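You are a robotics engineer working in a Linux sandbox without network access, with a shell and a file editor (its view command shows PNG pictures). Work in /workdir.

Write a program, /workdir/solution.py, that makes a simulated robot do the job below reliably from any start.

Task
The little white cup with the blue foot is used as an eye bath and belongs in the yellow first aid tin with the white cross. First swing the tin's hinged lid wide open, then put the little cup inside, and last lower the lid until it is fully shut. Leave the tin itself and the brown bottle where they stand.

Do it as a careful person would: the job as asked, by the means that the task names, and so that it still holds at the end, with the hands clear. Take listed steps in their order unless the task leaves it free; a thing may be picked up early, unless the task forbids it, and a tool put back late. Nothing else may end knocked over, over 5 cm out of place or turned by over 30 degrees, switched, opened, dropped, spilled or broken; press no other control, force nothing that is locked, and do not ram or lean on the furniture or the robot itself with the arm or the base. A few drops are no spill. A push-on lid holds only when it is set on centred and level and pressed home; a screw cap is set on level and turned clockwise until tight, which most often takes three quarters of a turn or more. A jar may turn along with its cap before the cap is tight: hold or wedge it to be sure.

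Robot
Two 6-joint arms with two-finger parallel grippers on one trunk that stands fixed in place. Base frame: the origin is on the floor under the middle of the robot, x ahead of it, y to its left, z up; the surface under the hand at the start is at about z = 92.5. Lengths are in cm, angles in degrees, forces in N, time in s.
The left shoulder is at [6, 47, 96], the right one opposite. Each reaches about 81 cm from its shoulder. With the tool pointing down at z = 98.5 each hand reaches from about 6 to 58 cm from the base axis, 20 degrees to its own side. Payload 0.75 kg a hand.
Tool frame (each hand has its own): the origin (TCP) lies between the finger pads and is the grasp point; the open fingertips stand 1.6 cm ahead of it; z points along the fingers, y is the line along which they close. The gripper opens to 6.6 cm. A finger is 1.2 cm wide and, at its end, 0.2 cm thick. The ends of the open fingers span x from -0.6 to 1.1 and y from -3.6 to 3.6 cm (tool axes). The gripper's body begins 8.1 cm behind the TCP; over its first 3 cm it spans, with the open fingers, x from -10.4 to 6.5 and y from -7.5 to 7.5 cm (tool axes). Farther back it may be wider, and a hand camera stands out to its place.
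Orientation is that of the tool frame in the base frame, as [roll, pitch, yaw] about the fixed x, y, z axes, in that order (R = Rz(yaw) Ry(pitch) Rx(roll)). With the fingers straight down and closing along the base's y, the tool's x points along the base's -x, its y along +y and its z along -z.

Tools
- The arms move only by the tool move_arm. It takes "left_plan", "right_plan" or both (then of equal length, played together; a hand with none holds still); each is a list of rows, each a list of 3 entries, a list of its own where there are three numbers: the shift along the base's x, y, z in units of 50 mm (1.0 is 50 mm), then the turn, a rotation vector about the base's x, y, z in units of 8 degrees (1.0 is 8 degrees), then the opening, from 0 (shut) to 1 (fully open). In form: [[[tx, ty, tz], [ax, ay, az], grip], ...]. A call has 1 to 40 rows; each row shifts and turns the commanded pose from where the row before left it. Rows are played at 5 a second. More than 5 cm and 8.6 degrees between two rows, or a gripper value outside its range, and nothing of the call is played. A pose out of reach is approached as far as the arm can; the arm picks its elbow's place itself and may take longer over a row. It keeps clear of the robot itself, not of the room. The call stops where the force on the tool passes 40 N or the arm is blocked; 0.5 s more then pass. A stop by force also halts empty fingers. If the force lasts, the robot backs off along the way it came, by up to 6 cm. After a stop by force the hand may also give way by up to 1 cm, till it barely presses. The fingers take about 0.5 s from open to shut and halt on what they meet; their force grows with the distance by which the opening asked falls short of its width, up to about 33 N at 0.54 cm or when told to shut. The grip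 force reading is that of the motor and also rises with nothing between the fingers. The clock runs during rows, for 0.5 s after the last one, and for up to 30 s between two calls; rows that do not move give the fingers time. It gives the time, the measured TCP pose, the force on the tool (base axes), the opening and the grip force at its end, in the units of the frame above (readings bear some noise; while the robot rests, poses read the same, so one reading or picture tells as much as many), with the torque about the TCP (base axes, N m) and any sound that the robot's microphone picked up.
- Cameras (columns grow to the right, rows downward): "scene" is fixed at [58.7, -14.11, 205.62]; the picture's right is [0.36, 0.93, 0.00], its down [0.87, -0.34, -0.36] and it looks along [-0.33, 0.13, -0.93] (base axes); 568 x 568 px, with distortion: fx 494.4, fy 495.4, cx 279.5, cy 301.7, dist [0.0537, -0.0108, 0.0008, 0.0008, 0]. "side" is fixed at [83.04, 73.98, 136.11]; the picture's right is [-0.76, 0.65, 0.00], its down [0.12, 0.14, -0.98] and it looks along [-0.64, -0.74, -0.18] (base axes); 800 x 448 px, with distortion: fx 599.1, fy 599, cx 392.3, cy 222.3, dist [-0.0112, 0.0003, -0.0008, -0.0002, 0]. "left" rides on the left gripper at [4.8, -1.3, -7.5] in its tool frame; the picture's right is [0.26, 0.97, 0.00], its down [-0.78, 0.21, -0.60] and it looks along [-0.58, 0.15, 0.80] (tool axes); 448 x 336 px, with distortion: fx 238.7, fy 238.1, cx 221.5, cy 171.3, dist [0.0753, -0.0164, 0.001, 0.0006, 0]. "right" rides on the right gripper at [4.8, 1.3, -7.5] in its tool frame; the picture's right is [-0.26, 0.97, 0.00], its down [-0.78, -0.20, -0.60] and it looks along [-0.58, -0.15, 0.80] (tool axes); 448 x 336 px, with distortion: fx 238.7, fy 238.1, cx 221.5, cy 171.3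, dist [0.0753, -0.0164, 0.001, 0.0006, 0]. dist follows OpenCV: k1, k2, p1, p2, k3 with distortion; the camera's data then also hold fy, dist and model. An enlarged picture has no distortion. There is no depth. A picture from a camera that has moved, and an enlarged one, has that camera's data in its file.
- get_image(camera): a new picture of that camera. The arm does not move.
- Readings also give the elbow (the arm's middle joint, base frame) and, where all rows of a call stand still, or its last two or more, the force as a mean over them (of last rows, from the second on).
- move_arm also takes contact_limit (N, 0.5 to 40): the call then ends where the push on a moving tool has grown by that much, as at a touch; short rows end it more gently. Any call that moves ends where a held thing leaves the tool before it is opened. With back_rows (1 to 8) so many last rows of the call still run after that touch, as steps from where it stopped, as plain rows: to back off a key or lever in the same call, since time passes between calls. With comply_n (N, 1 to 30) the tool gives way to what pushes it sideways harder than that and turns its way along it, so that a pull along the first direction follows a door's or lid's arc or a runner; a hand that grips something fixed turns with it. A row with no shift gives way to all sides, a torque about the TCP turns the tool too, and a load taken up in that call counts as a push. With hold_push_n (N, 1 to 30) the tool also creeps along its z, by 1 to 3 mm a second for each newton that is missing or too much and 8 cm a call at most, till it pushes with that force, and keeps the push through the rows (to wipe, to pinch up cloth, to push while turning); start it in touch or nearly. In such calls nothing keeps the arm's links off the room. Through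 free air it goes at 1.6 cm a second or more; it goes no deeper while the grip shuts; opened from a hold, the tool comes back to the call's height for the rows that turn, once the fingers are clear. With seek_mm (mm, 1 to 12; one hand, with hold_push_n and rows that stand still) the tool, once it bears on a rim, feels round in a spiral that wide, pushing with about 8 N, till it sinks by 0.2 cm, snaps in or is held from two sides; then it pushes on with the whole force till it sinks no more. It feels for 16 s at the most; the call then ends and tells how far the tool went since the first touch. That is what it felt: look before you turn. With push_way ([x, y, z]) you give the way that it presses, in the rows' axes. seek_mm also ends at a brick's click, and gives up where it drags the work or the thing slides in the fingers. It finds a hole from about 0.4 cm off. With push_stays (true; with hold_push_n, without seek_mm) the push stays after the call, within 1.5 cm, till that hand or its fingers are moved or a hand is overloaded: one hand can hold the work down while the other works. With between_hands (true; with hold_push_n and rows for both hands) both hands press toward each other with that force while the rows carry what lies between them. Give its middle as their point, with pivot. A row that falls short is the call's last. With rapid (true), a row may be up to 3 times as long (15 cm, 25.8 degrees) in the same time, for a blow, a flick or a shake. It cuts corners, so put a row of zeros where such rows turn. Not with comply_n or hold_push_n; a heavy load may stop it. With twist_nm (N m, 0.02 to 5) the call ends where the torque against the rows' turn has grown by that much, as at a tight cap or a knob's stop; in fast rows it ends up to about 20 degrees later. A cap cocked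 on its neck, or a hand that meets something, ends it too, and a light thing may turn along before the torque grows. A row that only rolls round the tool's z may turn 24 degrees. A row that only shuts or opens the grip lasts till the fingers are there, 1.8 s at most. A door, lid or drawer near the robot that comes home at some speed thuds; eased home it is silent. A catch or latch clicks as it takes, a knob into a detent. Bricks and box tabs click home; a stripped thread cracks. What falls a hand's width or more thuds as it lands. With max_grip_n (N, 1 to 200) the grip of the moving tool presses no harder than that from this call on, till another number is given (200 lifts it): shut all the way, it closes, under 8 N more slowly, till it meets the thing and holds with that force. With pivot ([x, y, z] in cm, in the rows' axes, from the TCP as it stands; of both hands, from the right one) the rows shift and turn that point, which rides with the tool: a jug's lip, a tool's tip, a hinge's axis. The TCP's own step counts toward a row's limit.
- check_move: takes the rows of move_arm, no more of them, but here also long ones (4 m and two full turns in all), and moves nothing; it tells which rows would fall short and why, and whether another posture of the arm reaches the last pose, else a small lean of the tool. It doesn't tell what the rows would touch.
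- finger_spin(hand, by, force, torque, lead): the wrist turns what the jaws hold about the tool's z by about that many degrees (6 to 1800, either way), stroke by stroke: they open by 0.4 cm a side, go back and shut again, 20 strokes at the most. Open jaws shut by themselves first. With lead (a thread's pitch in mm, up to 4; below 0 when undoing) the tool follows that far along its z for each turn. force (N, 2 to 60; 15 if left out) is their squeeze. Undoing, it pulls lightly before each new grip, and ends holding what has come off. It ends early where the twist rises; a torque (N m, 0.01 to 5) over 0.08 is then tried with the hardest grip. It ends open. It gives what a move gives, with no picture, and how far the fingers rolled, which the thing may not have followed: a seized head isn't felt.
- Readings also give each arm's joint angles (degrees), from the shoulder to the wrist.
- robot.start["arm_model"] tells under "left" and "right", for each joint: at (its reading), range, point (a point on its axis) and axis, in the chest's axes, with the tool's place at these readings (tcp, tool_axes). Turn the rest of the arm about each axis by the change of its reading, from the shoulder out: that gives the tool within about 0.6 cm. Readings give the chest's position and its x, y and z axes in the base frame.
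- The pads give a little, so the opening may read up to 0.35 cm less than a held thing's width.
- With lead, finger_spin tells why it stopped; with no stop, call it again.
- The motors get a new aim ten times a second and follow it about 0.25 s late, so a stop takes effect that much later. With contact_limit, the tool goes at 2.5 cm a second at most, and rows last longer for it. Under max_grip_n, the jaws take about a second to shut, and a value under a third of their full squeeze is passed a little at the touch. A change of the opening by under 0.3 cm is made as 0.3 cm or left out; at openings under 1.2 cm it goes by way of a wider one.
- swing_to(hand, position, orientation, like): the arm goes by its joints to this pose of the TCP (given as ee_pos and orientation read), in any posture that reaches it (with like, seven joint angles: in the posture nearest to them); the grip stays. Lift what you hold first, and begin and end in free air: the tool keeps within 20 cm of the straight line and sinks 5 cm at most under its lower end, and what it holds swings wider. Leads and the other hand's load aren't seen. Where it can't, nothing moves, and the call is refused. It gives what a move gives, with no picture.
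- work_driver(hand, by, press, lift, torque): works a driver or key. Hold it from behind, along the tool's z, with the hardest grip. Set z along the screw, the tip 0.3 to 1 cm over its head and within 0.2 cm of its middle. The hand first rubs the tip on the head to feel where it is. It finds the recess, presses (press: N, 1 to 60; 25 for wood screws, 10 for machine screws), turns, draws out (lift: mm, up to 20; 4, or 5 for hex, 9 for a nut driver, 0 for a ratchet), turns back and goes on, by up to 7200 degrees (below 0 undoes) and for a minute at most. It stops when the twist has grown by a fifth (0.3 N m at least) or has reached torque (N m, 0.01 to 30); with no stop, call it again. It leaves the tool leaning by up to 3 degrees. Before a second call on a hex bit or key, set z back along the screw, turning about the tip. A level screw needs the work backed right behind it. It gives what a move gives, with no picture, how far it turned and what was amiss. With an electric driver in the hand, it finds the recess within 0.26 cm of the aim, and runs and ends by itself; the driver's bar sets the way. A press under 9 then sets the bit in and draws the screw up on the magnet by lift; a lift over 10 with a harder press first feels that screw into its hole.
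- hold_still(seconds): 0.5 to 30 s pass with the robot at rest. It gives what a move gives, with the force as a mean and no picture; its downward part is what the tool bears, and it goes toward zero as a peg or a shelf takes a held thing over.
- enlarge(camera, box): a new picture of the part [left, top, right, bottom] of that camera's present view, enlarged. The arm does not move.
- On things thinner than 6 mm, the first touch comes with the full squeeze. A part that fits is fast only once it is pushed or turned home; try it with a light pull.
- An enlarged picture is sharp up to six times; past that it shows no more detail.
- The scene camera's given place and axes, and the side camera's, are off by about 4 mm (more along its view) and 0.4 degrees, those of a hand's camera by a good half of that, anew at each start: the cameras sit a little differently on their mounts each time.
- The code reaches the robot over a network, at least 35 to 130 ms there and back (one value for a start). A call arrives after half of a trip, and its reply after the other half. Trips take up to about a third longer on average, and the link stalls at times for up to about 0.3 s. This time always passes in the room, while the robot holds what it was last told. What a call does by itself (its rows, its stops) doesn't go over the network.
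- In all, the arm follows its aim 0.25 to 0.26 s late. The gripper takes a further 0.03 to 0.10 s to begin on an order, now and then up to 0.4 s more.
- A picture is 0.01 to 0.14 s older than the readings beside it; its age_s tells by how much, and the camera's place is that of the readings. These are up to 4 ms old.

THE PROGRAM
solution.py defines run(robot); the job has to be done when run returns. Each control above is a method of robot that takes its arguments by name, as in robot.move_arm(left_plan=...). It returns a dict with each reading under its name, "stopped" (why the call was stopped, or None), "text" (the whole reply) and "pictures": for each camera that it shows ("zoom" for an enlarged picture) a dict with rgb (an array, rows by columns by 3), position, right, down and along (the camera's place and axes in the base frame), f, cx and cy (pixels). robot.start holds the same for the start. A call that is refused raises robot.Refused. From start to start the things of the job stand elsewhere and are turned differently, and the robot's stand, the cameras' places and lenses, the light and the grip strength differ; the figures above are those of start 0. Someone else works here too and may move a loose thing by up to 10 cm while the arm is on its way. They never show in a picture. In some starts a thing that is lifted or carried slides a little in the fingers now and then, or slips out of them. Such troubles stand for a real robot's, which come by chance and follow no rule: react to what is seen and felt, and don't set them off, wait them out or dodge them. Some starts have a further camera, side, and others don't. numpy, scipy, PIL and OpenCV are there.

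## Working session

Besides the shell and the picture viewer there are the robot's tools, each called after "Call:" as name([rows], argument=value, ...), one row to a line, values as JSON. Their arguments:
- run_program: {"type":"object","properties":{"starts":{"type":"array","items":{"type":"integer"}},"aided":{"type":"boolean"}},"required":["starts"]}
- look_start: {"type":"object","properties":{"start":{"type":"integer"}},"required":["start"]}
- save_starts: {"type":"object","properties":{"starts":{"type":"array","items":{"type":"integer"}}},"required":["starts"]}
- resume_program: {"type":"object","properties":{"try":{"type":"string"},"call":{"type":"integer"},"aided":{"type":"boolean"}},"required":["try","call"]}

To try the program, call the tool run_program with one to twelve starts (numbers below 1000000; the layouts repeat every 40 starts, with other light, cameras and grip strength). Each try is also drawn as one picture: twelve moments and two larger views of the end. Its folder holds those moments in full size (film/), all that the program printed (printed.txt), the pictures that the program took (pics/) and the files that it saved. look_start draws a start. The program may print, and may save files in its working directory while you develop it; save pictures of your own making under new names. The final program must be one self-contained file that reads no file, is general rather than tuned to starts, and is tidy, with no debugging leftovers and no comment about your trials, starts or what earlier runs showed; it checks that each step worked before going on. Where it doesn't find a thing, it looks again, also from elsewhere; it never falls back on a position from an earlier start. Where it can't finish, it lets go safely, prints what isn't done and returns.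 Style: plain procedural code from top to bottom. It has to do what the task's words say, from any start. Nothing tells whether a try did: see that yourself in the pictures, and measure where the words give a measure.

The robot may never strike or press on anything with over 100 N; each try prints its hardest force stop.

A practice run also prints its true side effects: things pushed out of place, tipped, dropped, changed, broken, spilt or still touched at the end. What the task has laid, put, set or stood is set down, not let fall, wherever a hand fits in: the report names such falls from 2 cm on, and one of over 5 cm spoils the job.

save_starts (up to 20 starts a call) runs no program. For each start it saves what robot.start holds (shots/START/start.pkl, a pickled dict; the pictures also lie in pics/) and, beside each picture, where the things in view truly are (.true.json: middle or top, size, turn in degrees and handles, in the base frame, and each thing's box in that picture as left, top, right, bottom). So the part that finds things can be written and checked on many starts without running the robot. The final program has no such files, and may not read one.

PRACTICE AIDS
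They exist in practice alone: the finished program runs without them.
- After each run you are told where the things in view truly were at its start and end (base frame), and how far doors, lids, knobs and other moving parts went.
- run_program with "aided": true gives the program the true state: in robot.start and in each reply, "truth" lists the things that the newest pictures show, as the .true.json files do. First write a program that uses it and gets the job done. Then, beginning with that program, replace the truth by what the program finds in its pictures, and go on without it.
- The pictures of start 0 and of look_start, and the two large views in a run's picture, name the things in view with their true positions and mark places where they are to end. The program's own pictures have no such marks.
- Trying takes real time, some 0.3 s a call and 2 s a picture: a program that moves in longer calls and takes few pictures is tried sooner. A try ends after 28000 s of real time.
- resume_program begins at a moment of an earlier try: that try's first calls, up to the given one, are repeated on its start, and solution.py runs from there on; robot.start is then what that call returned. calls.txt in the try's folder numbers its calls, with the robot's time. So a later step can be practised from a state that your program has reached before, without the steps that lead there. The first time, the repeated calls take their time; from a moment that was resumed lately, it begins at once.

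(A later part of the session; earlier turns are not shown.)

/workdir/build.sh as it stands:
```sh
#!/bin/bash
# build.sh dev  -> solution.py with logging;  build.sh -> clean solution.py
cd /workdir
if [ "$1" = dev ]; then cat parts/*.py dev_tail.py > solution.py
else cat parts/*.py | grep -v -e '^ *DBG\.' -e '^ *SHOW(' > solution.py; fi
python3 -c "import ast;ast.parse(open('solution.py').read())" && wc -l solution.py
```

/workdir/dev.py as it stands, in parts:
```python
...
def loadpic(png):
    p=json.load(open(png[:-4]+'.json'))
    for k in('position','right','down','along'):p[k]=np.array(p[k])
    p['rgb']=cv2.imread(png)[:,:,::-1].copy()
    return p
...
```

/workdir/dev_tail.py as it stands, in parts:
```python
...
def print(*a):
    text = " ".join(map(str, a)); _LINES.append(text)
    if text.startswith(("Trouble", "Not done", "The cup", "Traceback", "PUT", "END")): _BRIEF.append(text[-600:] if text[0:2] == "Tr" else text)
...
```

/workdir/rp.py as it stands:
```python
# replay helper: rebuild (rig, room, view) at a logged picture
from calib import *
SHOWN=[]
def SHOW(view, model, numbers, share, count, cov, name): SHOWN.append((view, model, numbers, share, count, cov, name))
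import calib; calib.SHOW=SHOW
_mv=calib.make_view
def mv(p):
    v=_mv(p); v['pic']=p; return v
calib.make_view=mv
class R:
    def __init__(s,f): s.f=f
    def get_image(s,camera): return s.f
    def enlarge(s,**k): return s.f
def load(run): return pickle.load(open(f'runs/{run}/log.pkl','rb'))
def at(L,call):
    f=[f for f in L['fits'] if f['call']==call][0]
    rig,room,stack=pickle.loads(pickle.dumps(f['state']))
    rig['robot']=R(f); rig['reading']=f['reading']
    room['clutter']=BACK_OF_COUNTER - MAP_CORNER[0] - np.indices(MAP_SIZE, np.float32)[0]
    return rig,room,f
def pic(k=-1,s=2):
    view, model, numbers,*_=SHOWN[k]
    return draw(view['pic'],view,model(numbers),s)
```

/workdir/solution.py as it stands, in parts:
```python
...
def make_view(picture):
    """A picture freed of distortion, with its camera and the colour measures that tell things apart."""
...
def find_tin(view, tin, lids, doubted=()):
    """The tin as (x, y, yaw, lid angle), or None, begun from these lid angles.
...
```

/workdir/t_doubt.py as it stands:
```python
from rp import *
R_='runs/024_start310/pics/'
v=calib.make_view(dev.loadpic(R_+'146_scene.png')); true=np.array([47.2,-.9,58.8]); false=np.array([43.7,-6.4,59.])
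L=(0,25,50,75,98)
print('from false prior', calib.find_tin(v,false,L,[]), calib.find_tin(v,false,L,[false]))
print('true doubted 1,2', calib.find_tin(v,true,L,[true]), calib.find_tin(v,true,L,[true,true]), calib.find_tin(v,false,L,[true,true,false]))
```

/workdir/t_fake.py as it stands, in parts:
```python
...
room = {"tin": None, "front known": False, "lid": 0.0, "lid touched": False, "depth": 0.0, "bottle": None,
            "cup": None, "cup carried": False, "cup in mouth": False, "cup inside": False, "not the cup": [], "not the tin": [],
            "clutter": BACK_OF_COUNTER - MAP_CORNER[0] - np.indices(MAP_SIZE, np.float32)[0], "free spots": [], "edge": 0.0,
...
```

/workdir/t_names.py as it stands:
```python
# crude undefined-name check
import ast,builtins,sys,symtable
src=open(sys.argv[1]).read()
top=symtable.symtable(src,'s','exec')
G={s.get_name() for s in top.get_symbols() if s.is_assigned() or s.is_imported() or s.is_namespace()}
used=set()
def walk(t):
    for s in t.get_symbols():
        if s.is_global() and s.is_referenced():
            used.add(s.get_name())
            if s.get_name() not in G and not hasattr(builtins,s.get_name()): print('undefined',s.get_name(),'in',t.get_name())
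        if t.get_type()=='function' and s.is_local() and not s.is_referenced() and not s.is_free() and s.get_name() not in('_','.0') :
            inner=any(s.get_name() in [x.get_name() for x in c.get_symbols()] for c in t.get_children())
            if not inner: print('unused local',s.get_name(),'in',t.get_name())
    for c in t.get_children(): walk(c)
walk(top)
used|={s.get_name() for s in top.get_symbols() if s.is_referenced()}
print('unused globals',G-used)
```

```bash
cd /workdir && export OMP_NUM_THREADS=1 && sed -i 's/ "not the tin": \[\],//' t_fake.py && rm -f t_doubt.py && python3 - <<'E'
from rp import *
import time
R_='runs/024_start310/pics/'
for n in ('000_left','000_right','006_right','117_left','133_left','155_left','247_left','002_zoom'):
    v=calib.make_view(dev.loadpic(R_+n+'.png')); v['doubt']=4.0; t=time.time()
    print(n,calib.find_tin(v,None,(0,)),calib.find_tin(v,np.array([47.5,-.25,57.92]),(0,25,50,75,98)),round(time.time()-t,1))
E
./build.sh && python3 t_names.py solution.py | grep -v "unused local"; python3 t_fake.py 30 2>&1 | tail -3; mkdir -p old/parts7; cp parts/*.py old/parts7/; cp solution.py old/clean2.py
```

```text
000_left None None 0.2
000_right None None 0.1
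006_right [ 47.24   0.12 239.43   0.  ] [47.33  0.06 58.42  0.  ] 1.7
117_left None [47.9  -2.41 58.82 88.45] 0.8
133_left None [47.44 -1.16 59.66 99.63] 1.9
155_left None [47.95 -1.13 62.36 96.3 ] 0.2
247_left None [ 48.03  -1.34  66.97 100.  ] 1.9
002_zoom [44.37  7.82 58.34  0.  ] [48.77  2.61 58.09  0.  ] 2.3
1611 solution.py
unused globals {'run', 'turned_shape', 'ROLL_RADIUS'}
put 107 59.21726751327515 min x [ 29.82 -29.25  94.35]
shut 161 66.24910950660706
done 165
```

Call:
run_program(starts=[350,312,313,314,315,316,317,318,319,320,321,322])

```text
start 350: the program ran to its end; ended at 524 s after 354 calls; force stops 0; side effects: none; picture: runs/025_start350/film.png
truly, at the start (base frame, cm): first aid tin lid middle [47.8, -0.2, 107.8], turned to -0.0 degrees (shut 0.0, open 100.0); egg cup middle [39.9, -29.6, 95.1], turned -116.0 degrees; first aid tin middle [47.7, -0.3, 99.5], turned 148.0 degrees; medicine bottle middle [52.0, -25.3, 101.0], turned -90.0 degrees
truly, at the end (base frame, cm): first aid tin lid middle [47.6, -0.4, 107.8], turned to -0.0 degrees (shut 0.0, open 100.0); egg cup middle [47.5, -1.0, 102.5], turned 114.0 degrees; first aid tin middle [47.6, -0.5, 99.5], turned 148.0 degrees; medicine bottle middle [52.0, -25.3, 101.0], turned -90.0 degrees
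truly, parts that move: first aid tin lid turns from 0 (shut) to 100 (open) degrees: -0 at the start, -0 to 96.5 on the way, -0 at the end; kitchen light switch turns from 0 (shut) to 90 (open) degrees: 0 at the start, 0 to 0 on the way, 0 at the end
Trouble: the cup isn't where it was seen
The cup is in the tin and the lid is shut.

start 312: the program ran to its end; ended at 594 s after 146 calls; force stops 0; side effects: none; picture: runs/025_start312/film.png
truly, at the start (base frame, cm): first aid tin lid middle [49.4, 4.0, 107.8], turned to -0.0 degrees (shut 0.0, open 100.0); egg cup middle [61.5, -19.8, 95.1], turned 82.0 degrees; first aid tin middle [49.5, 3.9, 99.5], turned -154.0 degrees; medicine bottle middle [62.0, -28.2, 101.0], turned -90.0 degrees
truly, at the end (base frame, cm): first aid tin lid middle [53.2, -3.7, 112.0], turned to 98.3 degrees (shut 0.0, open 100.0); egg cup middle [70.2, -20.2, 95.1], turned 82.0 degrees; first aid tin middle [50.0, 3.0, 99.5], turned -154.0 degrees; medicine bottle middle [62.0, -28.2, 101.0], turned -90.0 degrees
truly, parts that move: first aid tin lid turns from 0 (shut) to 100 (open) degrees: -0 at the start, -0 to 98.3 on the way, 98.3 at the end; dishwasher program dial turns from 0 (shut) to 240 (open) degrees: 0 at the start, 0 to 0 on the way, 0 at the end; dishwasher power button slides from 0 (shut) to 2 (open) mm: -0 at the start, -0 to -0 on the way, -0 at the end
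Trouble: the cup isn't where it was seen
Trouble: no arm can safely reach the cup and the tin
Trouble: no arm can safely reach the cup and the tin
Trouble: no arm can safely reach the cup and the tin
Trouble: no arm can safely reach the cup and the tin
Trouble: no arm can safely reach the cup and the tin
Trouble: no arm can safely reach the cup and the tin
Trouble: no arm can safely reach the cup and the tin
Trouble: no arm can safely reach the cup and the tin
Trouble: no arm can safely reach the cup and the tin
Trouble: no arm can safely reach the cup and the tin
Trouble: no arm can safely reach the cup and the tin
Trouble: no arm can safely reach the cup and the tin
Trouble: no arm can safely reach the cup and the tin
Trouble: no arm can safely reach the cup and the tin
Trouble: no arm can safely reach the cup and the tin
Trouble: no arm can safely reach the cup and the tin
Trouble: no arm can safely reach the cup and the tin
Trouble: no arm can safely reach the cup and the tin
Not done: putting the cup into the tin, shutting the lid

start 313: the program ran to its end; ended at 356 s after 248 calls; force stops 0; side effects: none; picture: runs/025_start313/film.png
truly, at the start (base frame, cm): first aid tin lid middle [54.5, 2.0, 107.8], turned to -0.0 degrees (shut 0.0, open 100.0); egg cup middle [51.3, -30.8, 95.1], turned 140.0 degrees; first aid tin middle [54.4, 2.1, 99.5], turned 58.0 degrees; medicine bottle middle [63.0, -30.0, 101.0], turned -90.0 degrees
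truly, at the end (base frame, cm): first aid tin lid middle [54.2, 2.1, 107.8], turned to -0.0 degrees (shut 0.0, open 100.0); egg cup middle [50.4, -3.2, 102.5], turned -129.0 degrees; first aid tin middle [54.1, 2.2, 99.5], turned 57.0 degrees; medicine bottle middle [63.0, -30.0, 101.0], turned -90.0 degrees
truly, parts that move: first aid tin lid turns from 0 (shut) to 100 (open) degrees: -0 at the start, -0 to 98 on the way, -0 at the end; toaster lever slides from 0 (shut) to 72 (open) mm: -0 at the start, -0 to -0 on the way, -0 at the end
The cup is in the tin and the lid is shut.

start 314: the program ran to its end; ended at 344 s after 234 calls; force stops 0; side effects: none; picture: runs/025_start314/film.png
truly, at the start (base frame, cm): first aid tin lid middle [50.3, 6.1, 107.8], turned to -0.0 degrees (shut 0.0, open 100.0); egg cup middle [44.8, -15.8, 95.1], turned 29.0 degrees; first aid tin middle [50.3, 6.2, 99.5], turned -2.0 degrees; dishwasher start button middle [35.0, -37.7, 78.6], slid to -0.0 (shut 0.0, open 0.2)
truly, at the end (base frame, cm): first aid tin lid middle [50.3, 6.3, 107.8], turned to -0.0 degrees (shut 0.0, open 100.0); egg cup middle [43.4, 6.8, 102.5], turned 96.0 degrees; first aid tin middle [50.3, 6.4, 99.5], turned -3.0 degrees; dishwasher start button middle [35.0, -37.7, 78.6], slid to -0.0 (shut 0.0, open 0.2)
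truly, parts that move: first aid tin lid turns from 0 (shut) to 100 (open) degrees: -0 at the start, -0 to 100 on the way, -0 at the end; dishwasher start button slides from 0 (shut) to 2 (open) mm: -0 at the start, -0 to -0 on the way, -0 at the end; toaster lever slides from 0 (shut) to 72 (open) mm: -0 at the start, -0 to -0 on the way, -0 at the end
The cup is in the tin and the lid is shut.

start 315: the program ran to its end; ended at 546 s after 346 calls; force stops 0; side effects: none; picture: runs/025_start315/film.png
truly, at the start (base frame, cm): first aid tin lid middle [50.2, 3.8, 107.8], turned to -0.0 degrees (shut 0.0, open 100.0); egg cup middle [31.9, -23.5, 95.1], turned 8.0 degrees; first aid tin middle [50.1, 3.7, 99.5], turned 111.0 degrees; toaster lever middle [71.0, -43.9, 104.7], slid to -0.0 (shut 0.0, open 7.2); medicine bottle middle [52.0, -13.8, 101.0], turned -90.0 degrees; toaster middle [71.0, -40.8, 101.5], turned 0.0 degrees
truly, at the end (base frame, cm): first aid tin lid middle [49.3, 3.6, 107.8], turned to -0.0 degrees (shut 0.0, open 100.0); egg cup middle [48.8, 2.9, 102.5], turned 104.0 degrees; first aid tin middle [49.2, 3.5, 99.5], turned 115.0 degrees; toaster lever middle [71.0, -43.9, 104.7], slid to -0.0 (shut 0.0, open 7.2); medicine bottle middle [52.0, -13.8, 101.0], turned -90.0 degrees; toaster middle [71.0, -40.8, 101.5], turned 0.0 degrees; bandage roll middle [46.2, 9.9, 96.4]
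truly, parts that move: first aid tin lid turns from 0 (shut) to 100 (open) degrees: -0 at the start, -0 to 99.9 on the way, -0 at the end; toaster lever slides from 0 (shut) to 72 (open) mm: -0 at the start, -0 to -0 on the way, -0 at the end
Trouble: the cup isn't where it was seen
The cup is in the tin and the lid is shut.

start 316: the program ran to its end; ended at 327 s after 224 calls; force stops 0; side effects: none; picture: runs/025_start316/film.png
truly, at the start (base frame, cm): first aid tin lid middle [38.4, -8.4, 107.8], turned to -0.0 degrees (shut 0.0, open 100.0); egg cup middle [43.0, -33.0, 95.1], turned -90.0 degrees; first aid tin middle [38.5, -8.5, 99.5], turned -112.0 degrees; medicine bottle middle [57.0, -36.0, 101.0], turned -90.0 degrees
truly, at the end (base frame, cm): first aid tin lid middle [38.7, -8.7, 107.8], turned to -0.0 degrees (shut 0.0, open 100.0); egg cup middle [38.8, -8.4, 102.5], turned -143.0 degrees; first aid tin middle [38.9, -8.7, 99.5], turned -112.0 degrees; medicine bottle middle [57.0, -36.0, 101.0], turned -90.0 degrees; bandage roll middle [36.3, -15.2, 96.4]; bandage roll middle [38.9, -8.7, 96.4]
truly, parts that move: first aid tin lid turns from 0 (shut) to 100 (open) degrees: -0 at the start, -0 to 98.6 on the way, -0 at the end; dishwasher program dial turns from 0 (shut) to 240 (open) degrees: 0 at the start, 0 to 0 on the way, 0 at the end; toaster lever slides from 0 (shut) to 72 (open) mm: -0 at the start, -0 to -0 on the way, -0 at the end
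The cup is in the tin and the lid is shut.

start 317: the program ran to its end; ended at 337 s after 223 calls; force stops 0; side effects: none; picture: runs/025_start317/film.png
truly, at the start (base frame, cm): first aid tin lid middle [51.7, 10.2, 107.8], turned to -0.0 degrees (shut 0.0, open 100.0); egg cup middle [39.0, -11.9, 95.1], turned 44.0 degrees; first aid tin middle [51.7, 10.1, 99.5], turned 179.0 degrees; dishwasher start button middle [30.0, -27.7, 78.6], slid to -0.0 (shut 0.0, open 0.2); glass carafe middle [70.0, -55.0, 106.0], turned -90.0 degrees; toaster cancel button middle [68.0, -42.5, 96.1], slid to -0.0 (shut 0.0, open 0.2); toaster lever middle [71.0, -33.9, 104.7], slid to -0.0 (shut 0.0, open 7.2)
truly, at the end (base frame, cm): first aid tin lid middle [51.7, 10.2, 107.8], turned to -0.0 degrees (shut 0.0, open 100.0); egg cup middle [51.6, 9.7, 102.5], turned 18.0 degrees; first aid tin middle [51.7, 10.0, 99.5], turned 179.0 degrees; dishwasher start button middle [30.0, -27.7, 78.6], slid to -0.0 (shut 0.0, open 0.2); glass carafe middle [70.0, -55.0, 106.0], turned -90.0 degrees; toaster cancel button middle [68.0, -42.5, 96.1], slid to -0.0 (shut 0.0, open 0.2); bandage roll middle [44.7, 10.1, 96.4]; toaster lever middle [71.0, -33.9, 104.7], slid to -0.0 (shut 0.0, open 7.2)
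truly, parts that move: first aid tin lid turns from 0 (shut) to 100 (open) degrees: -0 at the start, -0 to 98.2 on the way, -0 at the end; dishwasher start button slides from 0 (shut) to 2 (open) mm: -0 at the start, -0 to -0 on the way, -0 at the end; toaster cancel button slides from 0 (shut) to 2 (open) mm: -0 at the start, -0 to -0 on the way, -0 at the end; toaster lever slides from 0 (shut) to 72 (open) mm: -0 at the start, -0 to -0 on the way, -0 at the end; kitchen light switch turns from 0 (shut) to 90 (open) degrees: 0 at the start, 0 to 0 on the way, 0 at the end
The cup is in the tin and the lid is shut.

start 318: the program ran to its end; ended at 318 s after 231 calls; force stops 0; side effects: none; picture: runs/025_start318/film.png
truly, at the start (base frame, cm): first aid tin lid middle [48.7, 2.1, 107.8], turned to -0.0 degrees (shut 0.0, open 100.0); egg cup middle [47.2, -28.0, 95.1], turned -81.0 degrees; first aid tin middle [48.8, 2.0, 99.5], turned -126.0 degrees; medicine bottle middle [62.0, -35.6, 101.0], turned -90.0 degrees
truly, at the end (base frame, cm): first aid tin lid middle [48.9, 1.8, 107.8], turned to -0.0 degrees (shut 0.0, open 100.0); egg cup middle [49.5, 1.9, 102.5], turned -17.0 degrees; first aid tin middle [49.0, 1.8, 99.5], turned -125.0 degrees; medicine bottle middle [62.0, -35.6, 101.0], turned -90.0 degrees
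truly, parts that move: first aid tin lid turns from 0 (shut) to 100 (open) degrees: -0 at the start, -0 to 99.9 on the way, -0 at the end; dishwasher program dial turns from 0 (shut) to 240 (open) degrees: 0 at the start, 0 to 0 on the way, 0 at the end
The cup is in the tin and the lid is shut.

start 319: the program ran to its end; ended at 473 s after 322 calls; force stops 0; side effects: none; picture: runs/025_start319/film.png
truly, at the start (base frame, cm): first aid tin lid middle [43.4, -0.4, 107.8], turned to -0.0 degrees (shut 0.0, open 100.0); egg cup middle [38.0, -31.5, 95.1], turned -90.0 degrees; first aid tin middle [43.3, -0.5, 99.5], turned 136.0 degrees; medicine bottle middle [52.0, -34.5, 101.0], turned -90.0 degrees; glass carafe middle [70.0, -55.0, 106.0], turned -90.0 degrees; toaster cancel button middle [68.0, -42.5, 96.1], slid to -0.0 (shut 0.0, open 0.2); toaster lever middle [71.0, -33.9, 104.7], slid to -0.0 (shut 0.0, open 7.2)
truly, at the end (base frame, cm): first aid tin lid middle [42.9, -0.9, 107.8], turned to -0.0 degrees (shut 0.0, open 100.0); egg cup middle [42.9, -1.3, 102.5], turned -16.0 degrees; first aid tin middle [42.8, -1.0, 99.5], turned 139.0 degrees; medicine bottle middle [52.0, -34.5, 101.0], turned -90.0 degrees; glass carafe middle [70.0, -55.0, 106.0], turned -90.0 degrees; toaster cancel button middle [68.0, -42.5, 96.1], slid to -0.0 (shut 0.0, open 0.2); toaster lever middle [71.0, -33.9, 104.7], slid to -0.0 (shut 0.0, open 7.2)
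truly, parts that move: first aid tin lid turns from 0 (shut) to 100 (open) degrees: -0 at the start, -0 to 99.3 on the way, -0 at the end; toaster cancel button slides from 0 (shut) to 2 (open) mm: -0 at the start, -0 to -0 on the way, -0 at the end; toaster lever slides from 0 (shut) to 72 (open) mm: -0 at the start, -0 to -0 on the way, -0 at the end; toaster browning dial turns from 0 (shut) to 250 (open) degrees: 100 at the start, 100 to 100 on the way, 100 at the end
The cup is in the tin and the lid is shut.

start 320: the program ran to its end; ended at 303 s after 201 calls; force stops 0; side effects: none; picture: runs/025_start320/film.png
truly, at the start (base frame, cm): first aid tin lid middle [34.3, 10.1, 107.8], turned to -0.0 degrees (shut 0.0, open 100.0); egg cup middle [51.6, -8.5, 95.1], turned 112.0 degrees; first aid tin middle [34.2, 10.1, 99.5], turned 107.0 degrees; toaster lever middle [71.0, -38.9, 104.7], slid to -0.0 (shut 0.0, open 7.2); medicine bottle middle [59.8, -20.0, 101.0], turned -90.0 degrees; glass carafe middle [70.0, -60.0, 106.0], turned -90.0 degrees
truly, at the end (base frame, cm): first aid tin lid middle [34.1, 10.2, 107.8], turned to -0.0 degrees (shut 0.0, open 100.0); egg cup middle [36.1, 3.7, 102.5], turned -154.0 degrees; first aid tin middle [34.0, 10.1, 99.5], turned 107.0 degrees; bandage roll middle [32.0, 16.8, 96.4]; bandage roll middle [34.0, 10.1, 96.4]; toaster lever middle [71.0, -38.9, 104.7], slid to -0.0 (shut 0.0, open 7.2); medicine bottle middle [59.8, -20.0, 101.0], turned -90.0 degrees; glass carafe middle [70.0, -60.0, 106.0], turned -90.0 degrees
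truly, parts that move: first aid tin lid turns from 0 (shut) to 100 (open) degrees: -0 at the start, -0 to 98.5 on the way, -0 at the end; toaster lever slides from 0 (shut) to 72 (open) mm: -0 at the start, -0 to -0 on the way, -0 at the end; dishwasher program dial turns from 0 (shut) to 240 (open) degrees: 0 at the start, 0 to 0 on the way, 0 at the end
The cup is in the tin and the lid is shut.

start 321: the program ran to its end; ended at 325 s after 224 calls; force stops 0; side effects: none; picture: runs/025_start321/film.png
truly, at the start (base frame, cm): first aid tin lid middle [55.6, 12.9, 107.8], turned to -0.0 degrees (shut 0.0, open 100.0); egg cup middle [48.7, -6.2, 95.1], turned 19.0 degrees; first aid tin middle [55.7, 13.0, 99.5], turned -34.0 degrees
truly, at the end (base frame, cm): first aid tin lid middle [55.6, 13.1, 107.8], turned to -0.0 degrees (shut 0.0, open 100.0); egg cup middle [56.3, 12.8, 102.5], turned 65.0 degrees; first aid tin middle [55.7, 13.2, 99.5], turned -34.0 degrees; bandage roll middle [50.0, 17.1, 96.4]
truly, parts that move: first aid tin lid turns from 0 (shut) to 100 (open) degrees: -0 at the start, -0 to 97.9 on the way, -0 at the end; toaster lever slides from 0 (shut) to 72 (open) mm: -0 at the start, -0 to -0 on the way, -0 at the end; kitchen light switch turns from 0 (shut) to 90 (open) degrees: 0 at the start, 0 to 0 on the way, 0 at the end
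The cup is in the tin and the lid is shut.

start 322: the program ran to its end; ended at 434 s after 279 calls; force stops 1, the hardest at 40 N; side effects: none; picture: runs/025_start322/film.png
truly, at the start (base frame, cm): first aid tin lid middle [39.7, 14.4, 107.8], turned to -0.0 degrees (shut 0.0, open 100.0); egg cup middle [34.3, -14.9, 95.1], turned 154.0 degrees; first aid tin middle [39.6, 14.5, 99.5], turned 48.0 degrees; medicine bottle middle [54.0, -15.0, 101.0], turned -90.0 degrees
truly, at the end (base frame, cm): first aid tin lid middle [39.2, 14.7, 107.8], turned to -0.0 degrees (shut 0.0, open 100.0); egg cup middle [39.4, 15.5, 102.5], turned -118.0 degrees; first aid tin middle [39.1, 14.8, 99.5], turned 46.0 degrees; bandage roll middle [44.0, 19.8, 96.4]; bandage roll middle [39.1, 14.8, 96.4]; bandage roll middle [34.3, 9.8, 96.4]; medicine bottle middle [54.0, -15.0, 101.0], turned -90.0 degrees
truly, parts that move: first aid tin lid turns from 0 (shut) to 100 (open) degrees: -0 at the start, -0 to 98.4 on the way, -0 at the end; dishwasher program dial turns from 0 (shut) to 240 (open) degrees: 0 at the start, 0 to 0 on the way, 0 at the end; toaster lever slides from 0 (shut) to 72 (open) mm: -0 at the start, -0 to -0 on the way, -0 at the end
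Trouble: the cup isn't where it was seen
The cup is in the tin and the lid is shut.
```

```bash
cd /workdir; ls; ls runs | tail -15; ls runs/025_start312 runs/025_start312/pics | head -80; cat runs/025_start312/printed.txt | head -50
```

```text
build.sh
cal_c.py
cal_f.py
cal_t.py
calib.py
dev.py
dev_tail.py
e1.py
ed.py
exp_pinch.py
exp_tail.py
g.py
inside.pkl
lib0.py
m.png
merit0.pkl
merit1.pkl
mkworlds.py
mont.py
old
p.sh
parts
pics
rp.py
runs
shots
solution.py
start0
summ.py
t1.py
t10.py
t11.py
t12.py
t13.py
t14.py
t2.py
t3.py
t4.py
t5.py
t6.py
t7.py
t8.py
t9.py
t_310.py
t_acc.py
t_all.py
t_c8.py
t_carry.py
t_de.py
t_ease.py
t_fake.py
t_feas.py
t_feas2.py
t_find.py
t_fric.py
t_grip.py
t_hand.py
t_joint.py
t_lag.py
t_lid.py
t_map.py
t_map2.py
t_merit.py
t_merit2.py
t_names.py
t_plan.py
t_put.py
t_slide.py
t_wood.py
tr.py
tr2.py
v
worlds.pkl
024_start309
024_start310
024_start311
025_start312
025_start313
025_start314
025_start315
025_start316
025_start317
025_start318
025_start319
025_start320
025_start321
025_start322
025_start350
runs/025_start312:
calls.txt
film
film.png
pics
printed.txt
solution.py

runs/025_start312/pics:
000_left.json
000_left.png
000_right.json
000_right.png
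000_scene.json
000_scene.png
000_side.json
000_side.png
001_scene.json
001_scene.png
002_zoom.json
002_zoom.png
003_zoom.json
003_zoom.png
007_left.json
007_left.png
014_left.json
014_left.png
017_left.json
017_left.png
024_left.json
024_left.png
068_left.json
068_left.png
095_scene.json
095_scene.png
105_scene.json
105_scene.png
106_zoom.json
106_zoom.png
110_right.json
110_right.png
120_right.json
120_right.png
130_scene.json
130_scene.png
131_zoom.json
131_zoom.png
132_scene.json
132_scene.png
133_zoom.json
133_zoom.png
134_scene.json
134_scene.png
135_zoom.json
135_zoom.png
136_scene.json
136_scene.png
137_zoom.json
137_zoom.png
138_scene.json
138_scene.png
139_zoom.json
139_zoom.png
140_scene.json
140_scene.png
141_zoom.json
141_zoom.png
142_scene.json
142_scene.png
143_zoom.json
143_zoom.png
144_scene.json
144_scene.png
145_zoom.json
145_zoom.png
146_scene.json
146_scene.png
147_zoom.json
147_zoom.png
148_scene.json
Trouble: the cup isn't where it was seen
Trouble: no arm can safely reach the cup and the tin
Trouble: no arm can safely reach the cup and the tin
Trouble: no arm can safely reach the cup and the tin
Trouble: no arm can safely reach the cup and the tin
Trouble: no arm can safely reach the cup and the tin
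Trouble: no arm can safely reach the cup and the tin
Trouble: no arm can safely reach the cup and the tin
Trouble: no arm can safely reach the cup and the tin
Trouble: no arm can safely reach the cup and the tin
Trouble: no arm can safely reach the cup and the tin
Trouble: no arm can safely reach the cup and the tin
Trouble: no arm can safely reach the cup and the tin
Trouble: no arm can safely reach the cup and the tin
Trouble: no arm can safely reach the cup and the tin
Trouble: no arm can safely reach the cup and the tin
Trouble: no arm can safely reach the cup and the tin
Trouble: no arm can safely reach the cup and the tin
Trouble: no arm can safely reach the cup and the tin
Not done: putting the cup into the tin, shutting the lid
```

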